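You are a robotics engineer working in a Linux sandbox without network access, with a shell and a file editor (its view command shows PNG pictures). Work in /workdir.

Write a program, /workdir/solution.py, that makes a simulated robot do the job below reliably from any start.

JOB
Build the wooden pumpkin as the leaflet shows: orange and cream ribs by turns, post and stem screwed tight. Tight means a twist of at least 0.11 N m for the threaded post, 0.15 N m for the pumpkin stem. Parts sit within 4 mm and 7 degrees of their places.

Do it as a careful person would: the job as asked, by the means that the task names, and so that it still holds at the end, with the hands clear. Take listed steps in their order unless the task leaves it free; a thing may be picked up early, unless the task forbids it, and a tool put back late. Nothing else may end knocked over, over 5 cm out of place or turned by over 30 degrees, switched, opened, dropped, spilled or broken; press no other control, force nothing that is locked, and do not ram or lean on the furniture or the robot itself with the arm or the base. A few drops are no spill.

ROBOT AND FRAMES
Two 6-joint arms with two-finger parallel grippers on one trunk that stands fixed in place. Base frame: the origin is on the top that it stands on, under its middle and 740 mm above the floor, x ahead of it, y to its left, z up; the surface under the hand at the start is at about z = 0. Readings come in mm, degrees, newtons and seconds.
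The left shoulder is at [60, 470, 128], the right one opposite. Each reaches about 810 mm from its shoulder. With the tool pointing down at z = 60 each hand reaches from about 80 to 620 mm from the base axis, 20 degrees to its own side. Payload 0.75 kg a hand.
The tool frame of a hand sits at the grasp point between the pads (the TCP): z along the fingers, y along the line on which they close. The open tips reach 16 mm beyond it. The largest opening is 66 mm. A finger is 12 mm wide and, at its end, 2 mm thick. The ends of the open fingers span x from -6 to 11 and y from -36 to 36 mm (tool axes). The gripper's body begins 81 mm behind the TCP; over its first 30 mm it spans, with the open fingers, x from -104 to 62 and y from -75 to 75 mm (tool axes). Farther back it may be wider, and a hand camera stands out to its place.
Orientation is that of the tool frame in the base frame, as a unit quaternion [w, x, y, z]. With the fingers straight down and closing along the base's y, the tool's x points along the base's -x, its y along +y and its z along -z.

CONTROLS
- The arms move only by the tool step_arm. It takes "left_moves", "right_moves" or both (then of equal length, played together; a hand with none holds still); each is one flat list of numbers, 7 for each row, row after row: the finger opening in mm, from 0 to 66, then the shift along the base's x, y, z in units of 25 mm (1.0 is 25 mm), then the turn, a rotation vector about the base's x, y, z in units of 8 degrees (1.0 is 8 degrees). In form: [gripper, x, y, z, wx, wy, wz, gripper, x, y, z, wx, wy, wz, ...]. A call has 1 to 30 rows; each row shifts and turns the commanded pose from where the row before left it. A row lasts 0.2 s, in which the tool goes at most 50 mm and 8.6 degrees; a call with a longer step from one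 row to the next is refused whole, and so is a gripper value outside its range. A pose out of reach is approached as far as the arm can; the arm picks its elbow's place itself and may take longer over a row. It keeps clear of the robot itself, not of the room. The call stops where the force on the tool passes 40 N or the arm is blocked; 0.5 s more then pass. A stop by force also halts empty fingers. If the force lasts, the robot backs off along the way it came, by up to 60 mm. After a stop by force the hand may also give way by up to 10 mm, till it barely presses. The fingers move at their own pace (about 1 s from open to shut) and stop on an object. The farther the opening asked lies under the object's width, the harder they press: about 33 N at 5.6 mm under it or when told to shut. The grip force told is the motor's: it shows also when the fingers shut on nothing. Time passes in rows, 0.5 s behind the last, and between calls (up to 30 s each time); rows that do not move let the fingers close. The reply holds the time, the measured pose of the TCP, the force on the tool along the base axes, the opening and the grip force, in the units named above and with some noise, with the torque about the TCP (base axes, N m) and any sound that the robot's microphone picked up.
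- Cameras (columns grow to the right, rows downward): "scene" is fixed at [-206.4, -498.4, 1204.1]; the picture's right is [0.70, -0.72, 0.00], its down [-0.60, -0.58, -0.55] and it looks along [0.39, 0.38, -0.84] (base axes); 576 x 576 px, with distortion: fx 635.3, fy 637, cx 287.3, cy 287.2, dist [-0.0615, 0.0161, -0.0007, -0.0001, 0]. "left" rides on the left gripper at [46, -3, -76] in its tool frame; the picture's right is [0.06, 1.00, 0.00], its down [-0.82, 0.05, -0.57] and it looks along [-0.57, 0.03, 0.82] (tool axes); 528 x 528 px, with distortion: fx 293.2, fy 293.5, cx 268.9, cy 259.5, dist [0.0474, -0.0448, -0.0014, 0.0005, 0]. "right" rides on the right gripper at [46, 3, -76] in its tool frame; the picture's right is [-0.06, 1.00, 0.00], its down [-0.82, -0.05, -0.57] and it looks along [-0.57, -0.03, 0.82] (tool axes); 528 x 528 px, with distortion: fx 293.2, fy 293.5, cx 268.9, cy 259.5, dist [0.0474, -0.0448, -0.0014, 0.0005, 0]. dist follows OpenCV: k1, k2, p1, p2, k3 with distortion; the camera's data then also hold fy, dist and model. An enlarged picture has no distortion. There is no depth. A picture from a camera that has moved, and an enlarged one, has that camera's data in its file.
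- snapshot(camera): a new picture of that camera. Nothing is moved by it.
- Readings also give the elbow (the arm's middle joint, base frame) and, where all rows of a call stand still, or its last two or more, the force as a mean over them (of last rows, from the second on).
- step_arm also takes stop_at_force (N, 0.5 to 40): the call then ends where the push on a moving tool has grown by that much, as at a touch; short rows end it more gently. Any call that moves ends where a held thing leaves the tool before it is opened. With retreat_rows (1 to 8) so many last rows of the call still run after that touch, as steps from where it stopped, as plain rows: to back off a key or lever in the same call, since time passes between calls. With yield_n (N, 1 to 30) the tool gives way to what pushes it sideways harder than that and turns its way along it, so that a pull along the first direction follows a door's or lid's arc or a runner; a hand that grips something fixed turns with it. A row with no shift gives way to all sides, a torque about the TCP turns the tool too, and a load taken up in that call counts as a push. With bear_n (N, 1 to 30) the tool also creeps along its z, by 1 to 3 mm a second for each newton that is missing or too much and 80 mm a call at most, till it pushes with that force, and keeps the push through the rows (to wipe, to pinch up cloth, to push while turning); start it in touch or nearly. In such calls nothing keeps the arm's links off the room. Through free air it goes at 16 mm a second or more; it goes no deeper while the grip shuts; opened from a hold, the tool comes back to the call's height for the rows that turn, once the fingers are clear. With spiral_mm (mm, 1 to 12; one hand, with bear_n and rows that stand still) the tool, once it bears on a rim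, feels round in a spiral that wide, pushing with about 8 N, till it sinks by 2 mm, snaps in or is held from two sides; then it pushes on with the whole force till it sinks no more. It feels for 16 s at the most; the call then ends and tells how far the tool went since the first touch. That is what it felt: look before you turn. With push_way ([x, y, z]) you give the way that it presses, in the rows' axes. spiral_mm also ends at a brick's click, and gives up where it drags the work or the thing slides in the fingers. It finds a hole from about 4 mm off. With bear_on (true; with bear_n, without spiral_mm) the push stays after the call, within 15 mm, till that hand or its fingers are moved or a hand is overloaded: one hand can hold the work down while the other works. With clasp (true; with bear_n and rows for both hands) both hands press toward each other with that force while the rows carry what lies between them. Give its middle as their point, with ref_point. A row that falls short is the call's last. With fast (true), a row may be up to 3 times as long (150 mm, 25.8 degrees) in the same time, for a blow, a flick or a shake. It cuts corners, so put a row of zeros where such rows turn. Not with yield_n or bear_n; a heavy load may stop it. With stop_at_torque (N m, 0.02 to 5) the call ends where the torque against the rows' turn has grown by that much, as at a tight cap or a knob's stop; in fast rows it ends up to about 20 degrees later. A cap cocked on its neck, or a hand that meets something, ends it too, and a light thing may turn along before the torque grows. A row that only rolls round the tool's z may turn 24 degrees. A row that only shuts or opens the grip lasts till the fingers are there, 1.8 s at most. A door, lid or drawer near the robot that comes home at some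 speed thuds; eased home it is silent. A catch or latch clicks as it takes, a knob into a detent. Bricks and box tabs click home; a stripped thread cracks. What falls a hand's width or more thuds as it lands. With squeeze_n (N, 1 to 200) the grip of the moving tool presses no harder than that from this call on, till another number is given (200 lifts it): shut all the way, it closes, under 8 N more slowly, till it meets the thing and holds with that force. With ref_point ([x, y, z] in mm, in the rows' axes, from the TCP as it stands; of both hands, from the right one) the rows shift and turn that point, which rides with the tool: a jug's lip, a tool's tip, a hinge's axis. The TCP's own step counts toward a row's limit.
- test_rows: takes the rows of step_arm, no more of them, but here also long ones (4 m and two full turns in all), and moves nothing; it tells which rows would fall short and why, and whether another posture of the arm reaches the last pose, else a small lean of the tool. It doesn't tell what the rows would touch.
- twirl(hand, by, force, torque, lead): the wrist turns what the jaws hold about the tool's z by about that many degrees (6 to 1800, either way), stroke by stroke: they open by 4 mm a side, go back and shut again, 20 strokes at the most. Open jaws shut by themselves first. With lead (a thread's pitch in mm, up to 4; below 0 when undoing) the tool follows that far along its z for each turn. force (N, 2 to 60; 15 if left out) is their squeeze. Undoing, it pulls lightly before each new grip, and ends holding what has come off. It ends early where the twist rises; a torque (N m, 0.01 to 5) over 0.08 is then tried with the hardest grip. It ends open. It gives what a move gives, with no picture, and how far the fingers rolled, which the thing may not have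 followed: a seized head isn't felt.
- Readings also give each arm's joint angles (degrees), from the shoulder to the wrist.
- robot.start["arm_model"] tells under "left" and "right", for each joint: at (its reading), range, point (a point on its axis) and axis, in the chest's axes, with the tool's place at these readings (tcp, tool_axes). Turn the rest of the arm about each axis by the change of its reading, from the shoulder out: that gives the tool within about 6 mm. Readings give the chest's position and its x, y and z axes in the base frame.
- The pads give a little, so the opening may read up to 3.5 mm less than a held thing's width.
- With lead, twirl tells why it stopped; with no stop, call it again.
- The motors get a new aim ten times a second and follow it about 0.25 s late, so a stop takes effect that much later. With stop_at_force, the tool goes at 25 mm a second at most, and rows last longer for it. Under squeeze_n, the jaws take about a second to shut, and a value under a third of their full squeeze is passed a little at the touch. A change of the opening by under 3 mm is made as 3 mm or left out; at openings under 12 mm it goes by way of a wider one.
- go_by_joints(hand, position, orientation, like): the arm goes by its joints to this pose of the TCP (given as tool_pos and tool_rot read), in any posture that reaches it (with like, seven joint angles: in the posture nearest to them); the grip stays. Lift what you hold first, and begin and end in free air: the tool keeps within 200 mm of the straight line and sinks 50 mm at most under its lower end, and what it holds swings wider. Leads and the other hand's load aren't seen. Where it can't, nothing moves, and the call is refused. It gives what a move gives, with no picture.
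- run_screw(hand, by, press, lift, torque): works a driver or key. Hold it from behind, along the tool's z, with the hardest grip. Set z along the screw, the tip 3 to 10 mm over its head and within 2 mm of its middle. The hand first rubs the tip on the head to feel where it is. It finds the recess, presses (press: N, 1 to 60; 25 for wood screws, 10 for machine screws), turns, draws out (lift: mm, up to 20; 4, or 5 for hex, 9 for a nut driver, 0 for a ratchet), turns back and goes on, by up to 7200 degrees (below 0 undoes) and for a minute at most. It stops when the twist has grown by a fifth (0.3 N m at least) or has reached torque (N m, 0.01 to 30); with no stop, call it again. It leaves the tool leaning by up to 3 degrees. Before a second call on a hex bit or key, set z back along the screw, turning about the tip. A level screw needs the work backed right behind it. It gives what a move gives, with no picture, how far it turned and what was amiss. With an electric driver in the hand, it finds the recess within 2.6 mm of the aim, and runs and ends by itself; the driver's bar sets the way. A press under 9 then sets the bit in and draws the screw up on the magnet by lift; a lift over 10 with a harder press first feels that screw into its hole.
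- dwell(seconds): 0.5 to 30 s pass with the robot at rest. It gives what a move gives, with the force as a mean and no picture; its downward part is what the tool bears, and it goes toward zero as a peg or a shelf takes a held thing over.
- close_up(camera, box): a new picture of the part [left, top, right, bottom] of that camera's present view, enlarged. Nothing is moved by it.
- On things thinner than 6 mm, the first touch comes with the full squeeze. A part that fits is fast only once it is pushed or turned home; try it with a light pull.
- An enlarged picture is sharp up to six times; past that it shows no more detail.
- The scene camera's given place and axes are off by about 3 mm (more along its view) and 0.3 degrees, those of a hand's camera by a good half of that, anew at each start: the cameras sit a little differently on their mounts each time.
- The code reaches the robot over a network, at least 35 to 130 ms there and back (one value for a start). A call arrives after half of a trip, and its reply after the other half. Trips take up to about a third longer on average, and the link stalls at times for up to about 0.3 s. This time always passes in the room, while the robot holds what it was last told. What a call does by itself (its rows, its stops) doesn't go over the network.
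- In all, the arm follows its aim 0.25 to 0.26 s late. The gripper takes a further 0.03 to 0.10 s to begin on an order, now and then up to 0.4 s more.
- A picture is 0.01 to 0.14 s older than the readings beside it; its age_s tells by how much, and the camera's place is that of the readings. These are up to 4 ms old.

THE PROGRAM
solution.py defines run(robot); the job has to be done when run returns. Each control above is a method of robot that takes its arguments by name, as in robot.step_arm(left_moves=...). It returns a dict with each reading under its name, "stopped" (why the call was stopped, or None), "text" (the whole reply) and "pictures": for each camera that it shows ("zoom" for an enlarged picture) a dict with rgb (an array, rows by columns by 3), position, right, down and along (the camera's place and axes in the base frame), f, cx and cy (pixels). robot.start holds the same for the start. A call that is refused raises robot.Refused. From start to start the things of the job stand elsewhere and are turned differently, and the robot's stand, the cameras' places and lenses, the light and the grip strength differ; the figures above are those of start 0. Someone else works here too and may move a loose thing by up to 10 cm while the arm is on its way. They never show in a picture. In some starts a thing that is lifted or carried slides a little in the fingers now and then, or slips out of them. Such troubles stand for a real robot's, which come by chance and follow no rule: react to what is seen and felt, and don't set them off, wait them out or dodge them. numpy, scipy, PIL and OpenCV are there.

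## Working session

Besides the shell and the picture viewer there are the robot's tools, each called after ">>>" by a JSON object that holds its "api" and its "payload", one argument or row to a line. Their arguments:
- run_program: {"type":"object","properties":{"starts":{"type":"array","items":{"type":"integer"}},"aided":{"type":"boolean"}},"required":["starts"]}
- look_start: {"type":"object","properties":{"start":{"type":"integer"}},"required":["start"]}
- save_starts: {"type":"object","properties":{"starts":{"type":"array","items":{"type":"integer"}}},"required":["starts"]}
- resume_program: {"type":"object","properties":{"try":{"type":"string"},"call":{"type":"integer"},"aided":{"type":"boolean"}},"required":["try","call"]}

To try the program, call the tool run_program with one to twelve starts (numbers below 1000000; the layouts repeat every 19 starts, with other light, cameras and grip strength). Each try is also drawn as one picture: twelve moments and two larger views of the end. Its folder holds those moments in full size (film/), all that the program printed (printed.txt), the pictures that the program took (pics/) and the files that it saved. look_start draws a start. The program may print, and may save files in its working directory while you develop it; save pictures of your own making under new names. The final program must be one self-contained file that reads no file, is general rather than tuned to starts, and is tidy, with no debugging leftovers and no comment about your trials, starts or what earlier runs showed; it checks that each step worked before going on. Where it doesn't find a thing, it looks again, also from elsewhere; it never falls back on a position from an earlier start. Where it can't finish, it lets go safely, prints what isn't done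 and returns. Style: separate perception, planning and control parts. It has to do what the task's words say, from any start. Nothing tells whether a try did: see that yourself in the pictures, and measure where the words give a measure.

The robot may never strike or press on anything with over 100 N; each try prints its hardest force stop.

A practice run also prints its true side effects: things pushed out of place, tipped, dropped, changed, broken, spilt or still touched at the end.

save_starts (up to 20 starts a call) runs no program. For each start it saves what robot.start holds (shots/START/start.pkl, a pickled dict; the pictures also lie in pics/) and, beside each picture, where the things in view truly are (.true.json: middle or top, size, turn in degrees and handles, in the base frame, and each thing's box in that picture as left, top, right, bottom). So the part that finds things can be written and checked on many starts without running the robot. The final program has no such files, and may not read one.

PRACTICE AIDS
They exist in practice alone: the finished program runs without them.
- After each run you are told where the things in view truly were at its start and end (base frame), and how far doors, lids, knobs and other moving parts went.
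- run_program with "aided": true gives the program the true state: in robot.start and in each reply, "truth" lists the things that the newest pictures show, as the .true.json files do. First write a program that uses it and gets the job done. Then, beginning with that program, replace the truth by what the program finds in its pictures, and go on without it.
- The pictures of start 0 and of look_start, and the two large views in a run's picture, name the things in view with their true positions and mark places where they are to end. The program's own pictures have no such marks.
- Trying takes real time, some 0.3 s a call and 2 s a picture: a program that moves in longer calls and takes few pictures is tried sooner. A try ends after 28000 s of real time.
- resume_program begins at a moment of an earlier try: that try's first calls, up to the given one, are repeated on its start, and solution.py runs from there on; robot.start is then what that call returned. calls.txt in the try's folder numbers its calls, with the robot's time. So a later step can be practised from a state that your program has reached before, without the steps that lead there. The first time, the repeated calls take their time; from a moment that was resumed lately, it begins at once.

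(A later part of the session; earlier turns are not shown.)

```bash
cd /workdir; ls; wc -l src/*.py; cat src/l_hands.py
```

```text
a10.py
a11.py
a12.py
a13.py
a14.py
a15.py
a16.py
a20.py
a21.py
a22.py
a23.py
a24.py
a9.py
ba.py
dbg.py
dev.py
e1.py
e2.py
e3.py
ed.py
ev.sh
gb.pkl
gb2.pkl
hull.npy
lint.py
m.jpg
m.png
m1.py
m10.py
m11.py
m12.py
m13.py
m14.py
m15.py
m16.py
m17.py
m18.py
m19.py
m2.py
m20.py
m21.py
m22.py
m23.py
m24.py
m25.py
m3.py
m4.py
m5.py
m6.py
m7.py
m8.py
m9.py
mk.sh
mont.py
o1.txt
o2.txt
old
p1.py
p10.py
p11.py
p12.py
p13.py
p2.py
p20.py
p21.py
p22.py
p23.py
p24.py
p25.py
p26.py
p27.py
p3.py
p4.py
p5.py
p6.py
p7.py
p8.py
p9.py
pics
plot.py
probe.py
quiet.py
rep.sh
rep2.sh
runs
s1.py
shots
sl.py
solution.py
src
start0
tr.py
v
vlib.py
vs.py
x1.py
x10.py
x11.py
x12.py
x13.py
x14.py
x15.py
x16.py
x2.py
x20.py
x21.py
x22.py
x3.py
x4.py
x5.py
x6.py
x7.py
x8.py
x9.py
xlib.py
    97 src/a_math.py
   155 src/b_shapes.py
    60 src/c_kit.py
   279 src/d_vision.py
   166 src/e_search.py
   170 src/f_world.py
   110 src/g_kinematics.py
   221 src/h_planning.py
   253 src/i_control.py
   335 src/j_eyes.py
   168 src/k_cell.py
   461 src/l_hands.py
   163 src/m_job.py
    10 src/z_run.py
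  2648 total
# =====================================================================================
# Planning: which hands take a part to its place, and how they hold it
# =====================================================================================

Leg = namedtuple("Leg", "cost arm grasp")


def pick_place(part):
    """Where to take a part. A flat one is leant toward its holder's middle, so that the holder does not hang on it."""
    if part.kind.threaded or part.holder is None or part.frame.parent is not part.holder.frame:
        return part.world()
    pivot = shift(z=-part.kind.depth / 2)
    return part.world() @ pivot @ turn(x=2.0 * np.sign(part.home[1, 3])) @ inverse(pivot)


class Planner:
    """Chooses arms and grasps. A route is the legs that a part passes through, from hand to hand."""
    HAND_OVER_COST, RETRY_COST, SAME_HOLD_COST = 8.0, 1.5, 10.0

    def __init__(self, world, arms, random):
        self.world, self.arms, self.random, self.tries = world, arms, random, Counter()

    def note_try(self, part, leg):
        self.tries[part, leg.arm, id(leg.grasp)] += 1

    def price(self, part, arm, grasp):
        """The cost of a grasp. It grows with each try, so that another one gets its turn."""
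        return grasp.cost + self.RETRY_COST * self.tries[part, arm, id(grasp)]

    def best_hold(self, arm, part, grasp, places, rise):
        """The best way for an arm to hold a part by a grasp at one of the places, if there is any."""
        return clear_hold(holds(arm.chain, part.kind, [grasp], places, rise)[0], arm.chain,
                          self.world.bodies(without=[part]))

    def hold(self, arm, part, grasp, places, rise):
        hold = self.best_hold(arm, part, grasp, places, rise)
        if hold is None:
            raise Trouble(f"the {arm.side} hand has no room to hold the {part.name}")
        return hold

    def legs(self, part, grasps, places, rise):
        """The arms and grasps that hold a part at one of the places, best first."""
        bodies = self.world.bodies(without=[part])
        found = [(arm, clear_hold(choices, arm.chain, bodies))
                 for arm in self.arms for choices in holds(arm.chain, part.kind, grasps, places, rise)]
        return sorted((Leg(hold.cost + self.price(part, arm, hold.grasp), arm, hold.grasp)
                       for arm, hold in found if hold), key=first)

    def direct(self, part, places):
        """The best arm and grasp that take a part from where it is to one of the places."""
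        kind, bodies, options = part.kind, self.world.bodies(without=[part]), []
        for arm in self.arms:
            picks = holds(arm.chain, kind, kind.firm_grasps, [pick_place(part)], LIFT)
            puts = holds(arm.chain, kind, kind.firm_grasps, places, kind.depth + HOVER)
            options += [(self.price(part, arm, grasp) + pick[0].cost + put[0].cost, arm, grasp, pick, put)
                        for grasp, pick, put in zip(kind.firm_grasps, picks, puts) if pick and put]
        best = Leg(np.inf, None, None)
        for least, arm, grasp, *ends in sorted(options, key=first):
            if least < best.cost:
                ends = [clear_hold(choices, arm.chain, bodies) for choices in ends]
                if all(ends):
                    cost = self.price(part, arm, grasp) + ends[0].cost + ends[1].cost
                    best = min(best, Leg(cost, arm, grasp), key=first)
        return best

    def meeting(self, part, giver, taker):
        """The taker's grasp and both arms' postures for passing a part from one leg to the next, if that can be."""
        bodies = self.world.bodies(without=[part])
        spaces = [Space(leg.arm.chain, opening_for(leg.grasp), bodies, ()) for leg in (giver, taker)]
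        grasps = (taker.grasp._replace(place=spin @ taker.grasp.place) for spin in part.kind.turns[::3])
        for taken in (grasp for grasp in grasps if leave_room(giver.grasp, grasp)):
            for postures in meetings(giver.arm.chain, giver.grasp, taker.arm.chain, taken, self.random):
                balls = [arm_balls(space.chain, joints[0], space.opening) for space, joints in zip(spaces, postures)]
                limbs = len(UPPER_ARM) + len(FOREARM)
                if (min(gaps(balls[0][:limbs], balls[1]), gaps(balls[0], balls[1][:limbs])) > Space.MARGIN
                        and all(space.clearance(joints).min() > 30 for space, joints in zip(spaces, postures))):
                    return taken, *postures
        return None

    def route(self, part, places, holder):
        """The best route for a part to one of the places, from where it is or from the arm that holds it; or None."""
        kind, rise = part.kind, part.kind.depth + HOVER
        if holder:
            hold = self.best_hold(holder, part, holder.held_grasp(), places, rise)
            cost = hold.cost + self.SAME_HOLD_COST * holder.failures if hold and hold.grasp.firm else np.inf
            direct = Leg(cost, holder, holder.held_grasp())
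        else:
            direct = self.direct(part, places)
        if direct.cost < self.HAND_OVER_COST:
            return [direct]
        picks = [direct._replace(cost=0.0)] if holder else self.legs(part, kind.grasps, [pick_place(part)], LIFT)[:50]
        puts = self.legs(part, kind.firm_grasps, places, rise)[:50]
        vias = [Leg(grasp.cost / 4, arm, grasp) for arm in self.arms
                for grasp in kind.firm_grasps[::1 + len(kind.firm_grasps) // 60]]
        order, reached = itertools.count(), set()
        queue = sorted((leg.cost, next(order), [leg]) for leg in [direct, *picks] if leg.cost < np.inf)
        while queue:
            cost, _, route = heapq.heappop(queue)
            last = route[-1]
            if id(last) in reached or len(route) > 1 and not self.meeting(part, *route[-2:]):
                continue
            if any(last is leg for leg in [direct, *puts]):
                return route
            reached.add(id(last))
            for leg in (leg for leg in vias + puts if leg.arm is not last.arm):
                heapq.heappush(queue, (cost + leg.cost + self.HAND_OVER_COST, next(order), [*route, leg]))
        return None


# =====================================================================================
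# Control: picking a part up and putting it in its place
# =====================================================================================

def mouth(part, onto, seat):
    """Where a part's tip is as it begins to go in."""
    return carry(onto.world() @ seat, part.kind.tip) + part.kind.depth * UP


class Hands(Cell):
    """Handles one part at a time. A seat is a part's pose in the frame of the thing that takes it."""
    STROKE, FULL_TWIST = 160.0, 0.21
    NUDGES = (0, 0), (0, 0), (0, 0), (0, 1.3), (0, -1.3), (1.3, 0), (-1.3, 0)

    def __init__(self, robot):
        super().__init__(robot)
        self.planner = Planner(self.world, self.arms, self.random)

    def inspect(self, arm, part, near):
        """Go and look at a part with the arm's camera."""
        for joints in self.vantages(arm, thinned(part.points(), 30), near)[:2]:
            self.travel(arm, joints)
            if self.eyes.look_at(arm, part):
                return
        self.miss(part)

    def miss(self, part):
        """Give a part up for lost, unless it is the crown and the stem pins it down."""
        if part is not self.world.crown or self.world.stem not in self.world.mounted:
            self.world.lose(part)
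        raise Trouble(f"the {part.name} is not where it was")

    def close_in(self, arm, tool, floor):
        """Bring the open fingers straight on to a pose of the tool. If they are to end at the floor, feel for it."""
        low = carry(tool, FINGERTIP_CORNERS)[:, 2].min() < floor + 2.5 and tilt(tool) > 120
        goal = tool @ shift(z=-3 * low)
        arm.settle(tool @ BACK_OFF, within=2.0)
        arm.slide(goal @ shift(z=-6))
        arm.glide(goal[:3, 3], free=not low)
        if low:
            arm.touch_down()

    def reach_for(self, arm, part, grasp):
        """Bring the open fingers round a part."""
        self.inspect(arm, part, self.planner.hold(arm, part, grasp, [pick_place(part)], LIFT).joints[1])
        hold = self.planner.hold(arm, part, grasp, [pick_place(part)], LIFT)
        tool = inverse(pick_place(part)) @ hold.place @ grasp.place
        arm.grip(opening_for(grasp))
        self.travel(arm, hold.joints[1])
        if not self.eyes.look_at(arm, part):
            self.miss(part)
        self.close_in(arm, pick_place(part) @ tool, carry(part.world(), part.body.shape.points)[:, 2].min())

    def pick(self, part, leg):
        """Take a part and lift it. Where its holder comes along, set both down again."""
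        arm, holder = leg.arm, self.world.carrier(part)
        self.planner.note_try(part, leg)
        self.reach_for(arm, part, leg.grasp)
        arm.take(part, leg.grasp)
        start = arm.tool.world()
        arm.glide(start[:3, 3] + 18 * UP, within=3.0, free=False)
        arm.slide(shift(z=LIFT - 18) @ arm.tool.world())
        if holder is part.holder and self.eyes.rise_of(holder, arm) > LIFT / 3:
            arm.slide(shift(z=6) @ start)
            arm.glide(start[:3, 3], within=1.5, free=False)
            self.release(arm, holder.frame)
            raise Trouble(f"the {part.name} sticks in the {holder.name}")

    def examine(self, arm):
        """Measure the held part in free air, with the other hand's camera facing the side on which it is pinched."""
        normal, arm.examined = arm.tool.world()[:3, 1], True
        self.look_toward(self.other(arm), thinned(arm.part.points(), 30), facing=lambda ways: (ways @ normal) ** 2)
        self.gauge_held(arm, arm.part, arm.tool.world()[:3, 3])

    def hand_over(self, part, leg):
        """Pass a part from the hand that holds it to the other one."""
        giver, taker = self.other(leg.arm), leg.arm
        meeting = self.planner.meeting(part, Leg(0.0, giver, giver.held_grasp()), leg)
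        if meeting is None:
            raise Trouble(f"the hands can't meet at the {part.name}")
        grasp, giving, taking = meeting
        self.travel(giver, giving[0])
        self.examine(giver)
        taker.grip(opening_for(grasp))
        self.travel(taker, taking[1])
        for back in (BACK_OFF, shift(z=-30)):
            self.gauge_held(giver, part, carry(part.world(), grasp.place[:3, 3]))
            taker.settle(part.world() @ grasp.place @ back, within=1.5)
        taker.slide(part.world() @ grasp.place @ shift(z=-6))
        taker.glide(carry(part.world(), grasp.place[:3, 3]))
        taker.take(part, grasp)
        giver.let_go()
        giver.slide(giver.tool.world() @ BACK_OFF @ BACK_OFF)

    def fetch(self, part, places):
        """Get a part into a hand that can take it to one of the places. Gives that arm."""
        if self.world.carrier(part) in self.world.missing:
            raise Trouble(f"the {part.name} is not to be seen")
        holder = self.eyes.holder(part)
        if holder:
            self.travel(holder, showing_posture(holder.chain))
            self.examine(holder)
        route = self.planner.route(part, places, holder)
        if route is None:
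            if not holder:
                self.world.lose(part)
            raise Trouble(f"no hand can take the {part.name} to its place")
        if not holder:
            self.pick(part, route[0])
        for leg in route[1:]:
            self.hand_over(part, leg)
        return route[-1].arm

    def watch(self, arm, target, line):
        """Take the other arm to where it sees the lower end of the held part from the side, at best along a line."""
        watcher, part = self.other(arm), arm.part
        points = part.points()
        points = np.r_[thinned(points[points[:, 2] < points[:, 2].min() + 35], 20), target + 6 * np.eye(3)]
        swept = np.r_[arm.balls(), arm.balls() - [0, 0, 40, 0], arm.balls() + [0, 0, 40, 0]]
        self.look_toward(watcher, points, others=swept,
                         facing=lambda ways: 0.6 * np.abs(ways @ line) + 0.4 * from_side(ways))

    def offset(self, part, onto, seat):
        """Where the part's tip is from the mouth of its place."""
        return carry(part.world(), part.kind.tip) - mouth(part, onto, seat)

    def aim(self, arm, onto, seat, gap):
        """Bring the held part's tip right over its place, `gap` above it, by the joints' readings."""
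        kind = arm.part.kind
        arm.settle(shift(z=kind.depth + gap) @ onto.world() @ seat @ inverse(arm.in_hand()),
                   carry(arm.in_hand(), kind.tip))

    def gauge(self, part, onto, target, loose=()):
        """Measure a part against another thing near the point `target`. Tells how well the part shows, up to 1."""
        fit, carrier = self.eyes.gauge(part, onto, target, loose), self.world.carrier(onto)
        others = [thing.body for thing in self.world.group(carrier) if thing is not part]
        if others and fit.support(*others) < 0.4:
            self.eyes.undo(fit)
            raise Trouble(f"the {carrier.name} is not where it was")
        return fit.support(part.body)

    def gauge_held(self, arm, onto, target):
        """Measure the held part, which has to show well unless it has been examined.

        If it has turned far between the fingers, its way has to be planned anew.
        """
        part, pads = arm.part, arm.pads.local
        if self.gauge(part, onto, target) < (0.5 if arm.examined else 0.7):
            arm.pads.local = pads
            raise Trouble(f"the {part.name} does not show in the {arm.side} hand")
        if length(to_twist(inverse(pads) @ arm.pads.local)[3:]) > 16:
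            raise Trouble(f"the {part.name} has turned in the {arm.side} hand")

    def align(self, arm, onto, seat, gap, within):
        """Aim till the cameras confirm it."""
        part = arm.part
        for _ in range(4):
            self.gauge_held(arm, onto, mouth(part, onto, seat))
            offset = self.offset(part, onto, seat)
            turned = to_twist(part.world() @ inverse(onto.world() @ seat))[3:]
            if length(offset[:2]) < within and abs(offset[2] - gap) < max(1.5, gap / 3) and np.abs(turned).max() < 1.2:
                return
            self.aim(arm, onto, seat, gap)

    def hover(self, arm, onto, seats):
        """Bring the held part over one of the seats. Gives that seat."""
        part, kind = arm.part, arm.part.kind
        places = [onto.world() @ seat for seat in seats]
        hold = self.planner.hold(arm, part, arm.held_grasp(), places, kind.depth + HOVER)
        seat = inverse(onto.world()) @ hold.place
        self.travel(arm, hold.joints[2])
        self.watch(arm, mouth(part, onto, seat), arm.tool.world()[:3, 1])
        self.align(arm, onto, seat, HOVER, within=2.0)
        return seat

    def press_in(self, arm, onto, seat):
        """Lower the held part, steering its tip, till it stops; tell how deep it has gone."""
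        part = arm.part
        tip = carry(arm.in_hand(), part.kind.tip)
        for _ in range(50):
            x, y, gap = self.offset(part, onto, seat)
            if gap < -part.kind.depth - 2:
                break
            if gap < -2.5:
                arm.creep((0, 0, -3), tip)
            elif gap > 1 and np.hypot(x, y) > 0.9 + 0.3 * max(gap - 3, 0):
                arm.creep((-x, -y, np.clip(3 - gap, -2, 1)), tip, free=gap > 2)
            else:
                arm.creep((-x, -y, -2), tip)
            if arm.overtravel() > (5 if gap > -3 else 7):
                break
        return -self.offset(part, onto, seat)[2]

    def insert(self, arm, onto, seat):
        """Put the held part in. Where it meets a rim, look from another side; then try a little to each side."""
        part, depth, target = arm.part, arm.part.kind.entry, mouth(arm.part, onto, seat)
        for count, nudge in enumerate(self.NUDGES):
            arm.ease()
            self.aim(arm, onto, seat, 5)
            if count in (1, 2):
                self.watch(arm, target, unit(np.cross(target - self.other(arm).eye.world()[:3, 3], UP)))
            self.gauge_held(arm, onto, mouth(part, onto, seat))
            if self.press_in(arm, onto, seat @ shift(*nudge)) > depth - 2:
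                self.gauge_held(arm, onto, mouth(part, onto, seat))
                x, y, gap = self.offset(part, onto, seat)
                if -gap > depth - 2 and np.hypot(x, y) < 4:
                    return
        arm.failures += 1
        raise Trouble(f"the {part.name} does not go in")

    def release(self, arm, frame):
        """Leave the held part on a frame, or on the table."""
        arm.ease()
        arm.part.frame.attach(frame)
        arm.let_go()
        arm.back_off()

    def off_seat(self, part, onto, seat):
        """How far the cameras show a part to be from a seat, in mm and degrees."""
        part.frame.parent, part.frame.local = onto.frame, seat
        if self.gauge(part, onto, mouth(part, onto, seat), loose=[part]) < 0.45:
            self.miss(part)
        return to_twist(inverse(seat) @ part.frame.local)

    def check_seated(self, part, onto, seat):
        off = self.off_seat(part, onto, seat)
        if length(off[:2]) > 5 or abs(off[2]) > 2.8 or length(off[3:5]) > 5.5:
            self.world.unmount(part)
            raise Trouble(f"the {part.name} does not sit right")

    def has_caught(self, part, onto, seat):
        """Whether a stray screw has dropped on to its thread, which holds it. Then it counts as mounted."""
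        world = self.world
        world.mounted[part] = seat
        if not self.eyes.shows_at(self.eyes.scene, part, onto, shift(z=THREAD_TRAVEL) @ seat):
            del world.mounted[part]
        elif part in world.missing:
            world.missing.remove(part)
        return part in world.mounted

    def mount(self, part, onto, seats):
        """Put a part in one of the seats; a screw only as far as it goes without turning."""
        stray = part.frame.parent is None and (part.askew or part in self.world.missing)
        if stray and part.kind.threaded and self.has_caught(part, onto, seats[0]):
            return
        arm = self.fetch(part, [onto.world() @ seat for seat in seats])
        seat = self.hover(arm, onto, seats)
        self.insert(arm, onto, seat)
        self.release(arm, onto.frame)
        self.check_seated(part, onto, shift(z=part.kind.depth - part.kind.entry) @ seat)
        self.world.mounted[part] = seat

    def reach_down(self, part):
        """Bring a hand upright round a part, with room to turn. Gives the arm and its grasp."""
        legs = self.planner.legs(part, [grasp for grasp in part.kind.grasps if grasp.cost == 0], [part.world()], LIFT)
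        if not legs:
            raise Trouble(f"no hand reaches the {part.name} from above")
        _, arm, grasp = legs[0]
        if gaps(self.other(arm).balls(), np.array([[*carry(part.world(), grasp.place[:3, 3]) + 130 * UP, 130]])) < 0:
            self.park(self.other(arm))
        self.reach_for(arm, part, grasp)
        return arm, grasp

    def stroke(self, arm, friction):
        """Turn the gripped part till the wrist is at its end; once it turns hard, only a little further.

        Gives the highest twist that the part has borne, and whether it turned hard.
        """
        twists, end, hard = [0.0], self.STROKE, False
        while arm.command[5] < end and np.mean(twists[-2:]) < self.FULL_TWIST:
            step = 4 if hard or len(twists) < 4 or max(twists[-2:]) > 0.08 else 20
            try:
                twists.append(arm.roll(min(arm.command[5] + step, end), step=8) - friction)
            except Stop:
                hard = True
                break
            if np.mean(twists[-2:]) > 0.1:
                end, hard = min(end, arm.command[5] + 16), True
        return np.convolve(twists, [0.5, 0.5]).max(), hard

    def screw_down(self, part, onto):
        """Turn a mounted part till it bears the full twist, or the fingers keep slipping, or the base turns along.

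        Gives the highest twist that it has borne.
        """
        seat, borne, hard_strokes = self.world.mounted[part], 0.0, 0
        arm, grasp = self.reach_down(part)
        arm.roll(-self.STROKE)
        friction = np.mean([arm.roll(arm.command[5] + 4) for _ in range(8)][1:])
        base, hard = self.world.base.world(), False
        for _ in range(12):
            arm.roll(-40 + 9 * hard_strokes if hard else -self.STROKE)
            self.gauge(part, onto, mouth(part, onto, seat))
            if abs(to_twist(inverse(base) @ self.world.base.world())[5]) > 6:
                break
            tool = upright(onto.world() @ seat) @ grasp.place
            tool[:2, 3] = carry(part.world(), grasp.place[:3, 3])[:2]
            arm.settle(tool @ turn(z=bearing((inverse(tool) @ arm.tool.world())[:3, 0])), within=0.7)
            arm.grip(0.0)
            arm.creep((0, 0, -3))
            twist, hard = self.stroke(arm, friction)
            borne, hard_strokes = max(borne, twist), hard_strokes + 1 if hard else 0
            arm.ease()
            arm.grip(opening_for(grasp))
            if borne >= self.FULL_TWIST or hard_strokes == 4:
                break
        arm.back_off()
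        self.look_toward(arm, thinned(part.points(), 30), facing=from_side)
        if borne < 0.1 or self.off_seat(part, onto, seat)[2] > 2.5:
            raise Trouble(f"the {part.name} does not screw down")
        return borne

    def swivel(self, part, by):
        """Turn a mounted part by some degrees about its upright axis."""
        arm, grasp = self.reach_down(part)
        arm.grip(0.0)
        goal = arm.read[5] - by
        for _ in range(3):
            arm.roll(arm.command[5] + goal - arm.read[5], step=4)
        arm.grip(opening_for(grasp))
        arm.back_off()

    def withdraw(self, arm):
        """Take a hand off whatever it was at. A screw that is on its thread can't be lifted, and is left there."""
        left = arm.part and (not arm.holding() or self.world.on_stud(arm.part))
        if left:
            self.world.lose(arm.part)
            arm.part = None
        arm.ease()
        if not arm.part and arm.opening < arm.gap + 1 < OPEN - 3:
            arm.grip(min(OPEN, arm.gap + 20))
        if left or self.space(arm).clearance(arm.joints)[0] < (20 if arm.part else 12):
            arm.back_off()

    def put_back(self, arm):
        """Return the held part to its holder."""
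        part = arm.part
        self.insert(arm, part.holder, self.hover(arm, part.holder, [part.home]))
        self.release(arm, part.holder.frame)

    def set_down(self, arm):
        """Lower the held part on to a free spot of the table and let it go."""
        part, spots = arm.part, ground_spots(*Eyes.TABLE, 60)
        spots = spots[distances_to(self.world.bodies(without=[part]), spots) > part.body.shape.radius]
        rest = pose(part.world()[:3, :3], (part.world()[2, 3] - part.points()[:, 2].min() + 3) * UP)
        hold = self.planner.hold(arm, part, arm.held_grasp(),
                                 [shift(*spot) @ turned for spot in spots for turned in spun(rest, 90)], LIFT)
        self.travel(arm, hold.joints[2])
        arm.slide(hold.place @ hold.grasp.place)
        self.release(arm, None)
```

```bash
cd /workdir; cat src/i_control.py; cat src/m_job.py src/z_run.py; cat x22.py
```

```text
# =====================================================================================
# Control: moving one arm
# =====================================================================================

class Trouble(Exception):
    """A step did not work."""


class Stop(Trouble):
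    """The robot has ended a move early."""


class Arm:
    """Moves one arm. Poses and postures are true ones; the joints' play is taken up ahead of each move."""
    USUAL_PLAY = np.array([0.25, 0.5, 0.3, 0.05, 0.05, 0.2])
    SAG = np.array([0, 0.14, 0.13, 0.5, 0.5, 0])
    SHIFTS = np.mgrid[-1:1.01:0.2, -1:1.01:0.2, -1:1.01:0.2].reshape(3, -1).T
    ROWS, ROW_MM, ROW_DEGREES = 30, 34.0, 7.0

    def __init__(self, robot, side):
        self.robot, self.side, start = robot, side, robot.start
        self.nominal = Chain(start["arm_model"][side], np.array(start["chest position"]))
        mount = inverse(self._read_pose(start)) @ picture_pose(start["pictures"][side])
        self.calibration = Calibration(self.nominal, mount)
        self.chain, self.tool, self.fix = self.calibration.chain, Frame(np.eye(4)), np.eye(4)
        self.pads, self.eye = Frame(np.eye(4), self.tool), Frame(np.eye(4), self.tool)
        self.part, self.grasp, self.examined, self.failures = None, None, False, 0
        self.opening, self.most_play = OPEN, self.USUAL_PLAY
        self._note(start)
        self._rebase()

    def _read_pose(self, reply):
        w, x, y, z = reply[f"{self.side}_tool_rot"]
        return pose(Rotation.from_quat([x, y, z, w]).as_matrix(), reply[f"{self.side}_tool_pos"])

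    def _note(self, reply):
        self.gap = reply[f"{self.side}_opening"]
        self.read = self.nominal.solve(self._read_pose(reply))
        self.refresh()

    def _rebase(self):
        """Guess the robot's command, which was set anew, from the readings."""
        self.command, self.in_step = self.read - self.SAG * self.chain.loads(self.read), False
        self.wanted, self.play, self.owed = self.read, np.zeros(6), np.zeros(6)

    def fall_in_step(self):
        """Make the guessed command the robot's own, so that single joints can be moved alone. Needs free air."""
        if not self.in_step:
            self._rebase()
            tool = self.nominal.tool(self.command)
            try:
                self._check(self.robot.go_by_joints(
                    hand=self.side, position=tool[:3, 3].tolist(), like=np.insert(self.command, 2, 0).tolist(),
                    orientation=np.roll(Rotation.from_matrix(tool[:3, :3]).as_quat(), 1).tolist()))
                self.in_step = True
            except self.robot.Refused:
                pass

    def refresh(self):
        self.joints = self.calibration.true(self.read)
        self.tool.local, self.eye.local = self.fix @ self.chain.tool(self.joints), self.calibration.mount

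    def keep_fit(self):
        """Keep what a fit has found of the tool's pose, for the moves nearby."""
        self.fix = self.tool.local @ inverse(self.chain.tool(self.joints))

    def balls(self):
        balls = arm_balls(self.chain, self.joints, self.gap)
        return placed(balls, self.fix)

    def follow(self, path, room=None, pace=1.0):
        """Go through a dense row of postures, slowly at its ends and where there is little room."""
        tools = self.chain.tool(path)
        turns = Rotation.from_matrix(tools[1:, :3, :3] @ np.swapaxes(tools[:-1, :3, :3], 1, 2)).magnitude() / DEG
        steps = np.maximum(length(np.diff(tools[:, :3, 3], axis=0)), turns * self.ROW_MM / self.ROW_DEGREES) + 1e-6
        gone = np.cumsum(steps) - steps / 2
        speeds = np.minimum(pace * self.ROW_MM, 4 + 0.6 * np.minimum(gone, steps.sum() - gone))
        if room is not None:
            speeds = np.minimum(speeds, np.maximum(6, 1.1 * minimum_filter1d(room, 15)[1:]))
        times = np.r_[0, np.cumsum(steps / speeds)]
        moments = np.linspace(0, times[-1], int(times[-1]) + 2)[1:]
        postures = self.calibration.read(np.array([np.interp(moments, times, joint) for joint in path.T]).T)
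        self.ease()
        for group in np.array_split(postures, 1 + len(postures) // (self.ROWS - 1)):
            self._play([self._row(posture) for posture in group] + [self._row(group[-1])])

    def _row(self, wanted):
        play = np.clip(self.play + 6 * (wanted - self.wanted), -self.most_play, self.most_play)
        command = self.command + wanted - self.wanted + play - self.play
        self.wanted, self.play = wanted, play
        return self._row_to(command)

    def _row_to(self, command):
        before, after = self.nominal.tool([self.command, command])
        self.command = command
        spin = Rotation.from_matrix(after[:3, :3] @ before[:3, :3].T).as_rotvec() / DEG
        return [self.opening, *(after[:3, 3] - before[:3, 3]) / 25, *spin / 8]

    def _play(self, rows):
        try:
            reply = self.robot.step_arm(**{f"{self.side}_moves": [float(value) for row in rows for value in row]})
        except self.robot.Refused as refusal:
            self._rebase()
            raise Trouble(f"the {self.side} arm refused a move: {refusal}") from None
        return self._check(reply)

    def _check(self, reply):
        self._note(reply)
        short = any("out of reach" in key for key in reply)
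        if reply["stopped"] or short:
            self._rebase()
        if self.part and not self.holding():
            raise Trouble(f"the {self.part.name} slipped out of the {self.side} hand")
        if reply["stopped"] or short:
            raise Stop(f"the {self.side} arm stopped: {reply['stopped'] or 'out of reach'}")
        return reply

    def holding(self):
        return self.gap > self.grasp.width - max(3.5, 0.3 * self.grasp.width)

    def grip(self, opening):
        if opening != self.opening:
            self.opening = opening
            self._play([[opening, 0, 0, 0, 0, 0, 0]])

    def take(self, part, grasp):
        """Shut the fingers on a part, which rides on the hand from then on."""
        self.grip(0.0)
        self.grasp = grasp
        if not self.holding() or self.gap > grasp.width + 3:
            self.grip(opening_for(grasp))
            raise Trouble(f"the {self.side} hand missed the {part.name}")
        self.part, self.pads.local, self.examined, self.failures = part, np.eye(4), False, 0
        part.frame.parent, part.frame.local = self.pads, inverse(grasp.place)

    def let_go(self):
        self.part = None
        self.grip(opening_for(self.grasp))

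    def in_hand(self):
        """The pose of the held part in the tool frame."""
        return self.pads.local @ self.part.frame.local

    def held_grasp(self):
        return self.grasp._replace(place=inverse(self.in_hand()))

    def _way_to(self, place):
        """Postures on the straight line to a pose, as far as the joints allow, and whether they get there."""
        path = straight(self.chain, self.chain.tool(self.joints), inverse(self.fix) @ place)
        room, jumps = self.chain.room(path), np.abs(np.diff(path, axis=0, prepend=path[:1])).max(1)
        allowed = np.logical_and.accumulate((room >= min(room[0], -2.5)) & (jumps <= 20))
        return path[allowed], allowed.all()

    def slide(self, place, pace=0.4):
        """Take the tool straight to a pose."""
        path, whole = self._way_to(place)
        if not whole:
            raise Trouble(f"the {self.side} arm can't go straight there")
        self.follow(path, pace=pace)

    def back_off(self):
        """Lift what is held, or draw the open fingers straight back, as far as the joints allow."""
        path, _ = self._way_to(shift(z=LIFT) @ self.tool.world() if self.part else self.tool.world() @ BACK_OFF)
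        if len(path) > 1:
            self.follow(path, pace=0.4)

    def _joint_slopes(self):
        """How far the commanded joints turn for each mm that the command shifts."""
        start = self.nominal.tool(self.command)
        return self.nominal.solve(np.array([shift(*way) @ start for way in np.eye(3)])) - self.command

    def _point_slopes(self, point):
        """How far a point of the tool goes for each degree of each joint."""
        links = self.chain.links(self.joints)
        return np.cross(self.chain.axes(links), carry(links[5], point) - links[:, :3, 3]) * DEG

    def _shift_command(self, by):
        self.command = self.nominal.solve(shift(*by) @ self.nominal.tool(self.command))
        self._play([[self.opening, *by / 25, 0, 0, 0], [self.opening] + [0] * 6])
        self.wanted = self.read

    def creep(self, step, point=(0, 0, 0), free=False):
        """Shift a point of the tool by a few mm, by that shift of the command which gets it there despite the play.

        What a blocked tool fails to do is owed, and makes it press. In `free` air the step tells how large the play is.
        """
        joint_slopes, point_slopes, by = self._joint_slopes(), self._point_slopes(point), np.array(step, float)
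        for span in (10, 2):
            shifts = by + span * self.SHIFTS
            strains = self.play + shifts @ joint_slopes
            moves = strains - np.clip(strains, -self.most_play, self.most_play)
            best = np.argmin(length(moves @ point_slopes - step) ** 2 + 0.004 * length(shifts - step) ** 2)
            by = shifts[best]
        before, swing = self.read, (strains[best] - moves[best] - self.play) / self.most_play
        self.play = strains[best] - moves[best]
        self._shift_command(by)
        short = moves[best] - (self.read - before)
        blocked = not free and (self.read - before) @ point_slopes @ step < 0.5 * length(step) ** 2
        self.owed = (self.owed + short) * blocked
        if free:
            self.play = self.play / self.most_play
            self.most_play = np.clip(self.most_play + 0.5 * short * swing / (swing ** 2 + 2), 0.03, 1.0)
            self.play = self.play * self.most_play

    def overtravel(self):
        """How many mm lower the tool would be if nothing held it up."""
        return -self.owed @ self._point_slopes((0, 0, 0))[:, 2]

    def touch_down(self, most=9.0):
        """Go on along the fingers till their tips rest lightly on something."""
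        start = self.tool.world()
        for depth in np.arange(1.5, most + 1, 1.5):
            miss = carry(start, depth * UP) - self.tool.world()[:3, 3]
            self.creep(miss * min(1, 2 / length(miss)))
            if self.overtravel() > 2:
                break
        self.ease()

    def ease(self):
        """Take most of the pressure off."""
        by, strain = -0.5 * self.owed @ self._point_slopes((0, 0, 0)), self.play + self.owed
        self.owed, self.wanted = np.zeros(6), self.read
        if length(by) > 1.5:
            self.play = np.clip(strain + by @ self._joint_slopes(), -self.most_play, self.most_play)
            self._shift_command(by)

    def roll(self, to, step=20.0):
        """Turn the last joint alone to an angle. Gives the torque that it then bears, friction included."""
        count = int(abs(to - self.command[5]) / step) + 1
        commands = [np.r_[self.command[:5], angle] for angle in np.linspace(self.command[5], to, count + 1)[1:]]
        reply = self._play([[self.opening, 0, 0, 0, *self._row_to(command)[4:]] for command in commands])
        return -self.tool.world()[:3, 2] @ reply[f"{self.side}_ft_torque"]

    def glide(self, goal, point=(0, 0, 0), within=0.6, stride=3.0, free=True):
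        """Take a point of the tool to a goal nearby, in small steps on the straight line, unless it is held up."""
        start = carry(self.tool.world(), point)
        count = int(length(goal - start) / stride) + 1
        for part in [*np.arange(1, count) / count, *np.ones(6)]:
            miss = start + part * (goal - start) - carry(self.tool.world(), point)
            if part == 1 and length(miss * [1, 1, 0.5]) < within:
                return
            self.creep(miss * min(1, 1.5 * stride / length(miss)), point, free)
            if self.overtravel() > 3:
                return

    def settle(self, place, point=(0, 0, 0), within=0.6):
        """Bring the tool to a pose nearby, most precisely at one of its points."""
        off = to_twist(inverse(self.tool.world()) @ place)
        if length(off[3:]) > 1.3 or length(off[:3]) > 12:
            self.slide(place, pace=0.25)
        self.glide(carry(place, point), point, within, stride=6.0)


# =====================================================================================
# The job
# =====================================================================================

RIB_SEATS = [turn(z=45 * slot) @ shift(SLOT_RADIUS) for slot in range(8)]
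LEAF_SEATS = [turn(z=180 * slot) @ shift(LEAF_RADIUS, 0, CROWN_HEIGHT) for slot in range(2)]
STEM_SEAT = shift(z=CROWN_SEAT + CROWN_HEIGHT)


def same_place(one, other):
    return length(one[:3, 3] - other[:3, 3]) < 5


class Job(Hands):
    """The leaflet's steps. Each goes on from the state that it finds, so it can be tried again."""
    TRIES = 7
    CROWN_LEAD, CROWN_AIM, CROWN_TOLERANCE = 2.0, 2.7, 5.0

    def __init__(self, robot):
        super().__init__(robot)
        self.shares = {}

    def steps(self):
        ribs = sorted(self.world.ribs, key=lambda rib: rib.material != "orange")
        return [("finding the parts", self.survey), ("the post", self.fit_post),
                *((f"{rib.name} {count % 4 + 1}", partial(self.fit_rib, rib)) for count, rib in enumerate(ribs)),
                ("the crown", self.fit_crown), ("the stem", self.fit_stem), ("lining up the crown", self.line_up_crown),
                *((f"leaf {count + 1}", partial(self.fit_leaf, leaf)) for count, leaf in enumerate(self.world.leaves)),
                ("the last look", self.review)]

    def tighten(self, part, onto, twist):
        borne = self.screw_down(part, onto)
        verdict = "is tight" if borne >= twist else "may not be tight"
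        print(f"The {part.name} {verdict}: it has borne a twist of {borne:.2f} N m.")

    def fit_post(self):
        world = self.world
        if world.post not in world.mounted:
            self.mount(world.post, world.base, [np.eye(4)])
        self.tighten(world.post, world.base, POST_TWIST)

    def share_seats(self):
        """Give each rib the seat that is easiest to reach, the colours by turns."""
        world = self.world

        def cost(rib, seat):
            if rib in world.mounted:
                return 0 if same_place(seat, world.mounted[rib]) else 1000
            return min(self.planner.direct(rib, [world.base.world() @ seat]).cost, 100)

        costs = np.array([[cost(rib, seat) for seat in RIB_SEATS] for rib in world.ribs])
        orange = np.array([rib.material == "orange" for rib in world.ribs])
        options = [costs + 10000 * (orange[:, None] != (np.arange(8) % 2 == parity)) for parity in (0, 1)]
        best = min(options, key=lambda option: option[linear_sum_assignment(option)].sum())
        return {rib: RIB_SEATS[slot] for rib, slot in zip(world.ribs, linear_sum_assignment(best)[1])}

    def fit_rib(self, rib):
        self.shares = self.shares or self.share_seats()
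        self.mount(rib, self.world.base, [self.shares[rib]])

    def fit_crown(self):
        """Set the crown with its slots in line with the two orange ribs over which the leaves are easier to put.

        It is set a little ahead, since the stem drags it along.
        """
        world = self.world

        def cost(seat):
            places = [world.base.world() @ seat @ leaf_seat for leaf_seat in LEAF_SEATS]
            return sum(min(self.planner.direct(world.leaves[0], [place]).cost, 20) for place in places)

        orange = self.orange_bearing() + self.CROWN_LEAD
        best = min((turn(z=orange + quarter) @ shift(z=CROWN_SEAT) for quarter in (0, 90)), key=cost)
        self.mount(world.crown, world.post, spun(inverse(upright(world.post.frame.local, 0)) @ best, 180))

    def orange_bearing(self):
        """Where on the base one of the orange ribs stands."""
        return bearing(next(self.world.mounted[rib] for rib in self.world.ribs if rib.material == "orange")[:3, 3])

    def crown_bearing(self):
        """How many degrees the cameras show the crown's slots to be out of line with the orange ribs."""
        world, points = self.world, thinned(self.world.crown.points(), 30)
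        arm = min(self.arms, key=lambda arm: length(arm.tool.world()[:3, 3] - points[0]))
        self.look_toward(arm, points, facing=from_above)
        target = mouth(world.crown, world.post, world.mounted[world.crown])
        self.gauge(world.crown, world.post, target, loose=[world.crown])
        world.mounted[world.crown] = shift(z=CROWN_SEAT) @ turn(z=bearing(world.crown.frame.local[:3, 0]))
        return wrap(bearing((inverse(world.base.world()) @ world.crown.world())[:3, 0]) - self.orange_bearing(), 90)

    def line_up_crown(self, lead=0.0):
        """Turn the crown where it is out of line. Once it is clamped the post turns with it, so no more than needed."""
        off = self.crown_bearing() - lead
        for _ in range(3):
            if abs(off) > self.CROWN_AIM:
                self.swivel(self.world.crown, np.sign(off) - off)
                off = self.crown_bearing() - lead
        if abs(off) > self.CROWN_TOLERANCE:
            raise Trouble("the crown does not stay in line with the orange ribs")

    def fit_stem(self):
        world = self.world
        if world.stem not in world.mounted:
            self.mount(world.stem, world.post, [STEM_SEAT])
        self.line_up_crown(self.CROWN_LEAD)
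        self.tighten(world.stem, world.post, STEM_TWIST)

    def fit_leaf(self, leaf):
        world = self.world
        taken = [world.mounted[other] for other in world.leaves if other in world.mounted]
        free = [seat for seat in LEAF_SEATS if not any(same_place(seat, other) for other in taken)]
        self.mount(leaf, world.crown, free)

    def review(self):
        """Take the hands away and see that every part is still in its place. A leaf that has come out is put back."""
        world = self.world
        for leaf in world.leaves:
            if leaf not in world.mounted:
                self.fit_leaf(leaf)
        for arm in self.arms:
            self.park(arm)
        if not self.eyes.confirm([self.eyes.scene], world.base, [world.base.world()]):
            raise Trouble("the pumpkin does not show as it was built")
        for part in self.eyes.absent(world.base):
            if part in world.leaves:
                world.lose(part)
            raise Trouble(f"the {part.name} is no longer in its place")

    def recover(self):
        """Take the hands away and find out how things stand."""
        self.shares = {}
        for _ in range(2):
            if all([succeeds(action, arm) for action in (self.withdraw, self.park) for arm in self.arms]):
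                break
        succeeds(self.take_stock)

    def persist(self, step):
        """Do a step, starting over where it goes wrong; say whether it got done."""
        for _ in range(self.TRIES):
            if succeeds(step):
                return True
            self.recover()
        return False

    def give_up(self):
        """Let go safely of what is held, and take the hands away."""
        for arm in self.arms:
            if arm.part and arm.part.holder and not succeeds(self.put_back, arm):
                succeeds(self.withdraw, arm)
            if arm.part:
                succeeds(self.set_down, arm)
            succeeds(self.park, arm)


def succeeds(action, *arguments):
    """Whether an action runs to its end. One that finds no solution for its numbers has failed like any other."""
    try:
        action(*arguments)
    except (Trouble, ValueError, LookupError, cv2.error) as trouble:
        print(f"Trouble: {trouble}.")
        return False
    return True


def run(robot):
    job = Job(robot)
    steps = job.steps()
    while steps and job.persist(steps[0][1]):
        steps.pop(0)
    if steps:
        job.give_up()
        print("Not done: " + ", ".join(name for name, _ in steps) + ".")
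    else:
        print("The pumpkin is built.")
# dev run: picks with a wrong lean so that holders jam; stores samples of the check after the lift
trace(Hands,'hand_over','swivel','withdraw')
trace(Job,'recover','take_stock')
_D.leans={}; _D.samples=0; _tk=Arm.take
def _take(s,part,g):
    home=part.holder and part.frame.parent is part.holder.frame
    _tk(s,part,g)
    if home and part not in _D.leans:
        x,y=_D.leans[part]=(_D.rng.uniform(3,8)*_D.rng.choice([-1,-1,-1,1]),_D.rng.choice([0,0,0,-4,4]))
        place=part.holder.world()@part.home@shift(z=-8*(not part.kind.threaded))
        s.slide(place@turn(x=x*np.sign(part.home[1,3]))@turn(y=y)@inverse(place)@s.tool.world(),pace=0.25)
Arm.take=_take
_hr2=Eyes.rise_of
def _hr3(s,holder,arm):
    cu=Camera.view; seen=[]
    def view(cam,points=None,margin=12.0):
        v=cu(cam,points,margin); seen.extend(_D.truth); return v
    Camera.view=view
    try: r=_hr2(s,holder,arm)
    finally: Camera.view=cu
    t=next((t for t in seen[::-1] if t['name']==holder.name.replace(' rack',' rib rack')),None)
    stuck=t and t['foot_top_z'][1]>28
    _log('S',arm.part.name[:6],arm.part.home[1,3],np.round(_D.leans[arm.part],0) if _D.leans[arm.part][0] else '-',t and (t['tilt'],t['foot_top_z'][1]),round(r,1),'WRONG' if bool(stuck)!=(r>10) else '')
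    _D.leans[arm.part]=(None,None)
    return r
Eyes.rise_of=_hr3
def run(robot):
    job=Job(Spy(robot)); steps=job.steps(); _D.save=False
    _D.rng=np.random.default_rng(int(abs(robot.start['right_ft_force'][1])*1000+abs(robot.start['left_tool_pos'][0])*10+abs(robot.start['left_tool_pos'][1])*77))
    try:
        while steps and job.persist(steps[0][1]):
            dump(job,"s%02d"%(16-len(steps))); steps.pop(0)
        if steps: job.give_up(); print("NOT DONE: "+", ".join(n for n,_ in steps))
        else: print("BUILT")
    except Exception: print(_tb.format_exc()[-1200:])
```

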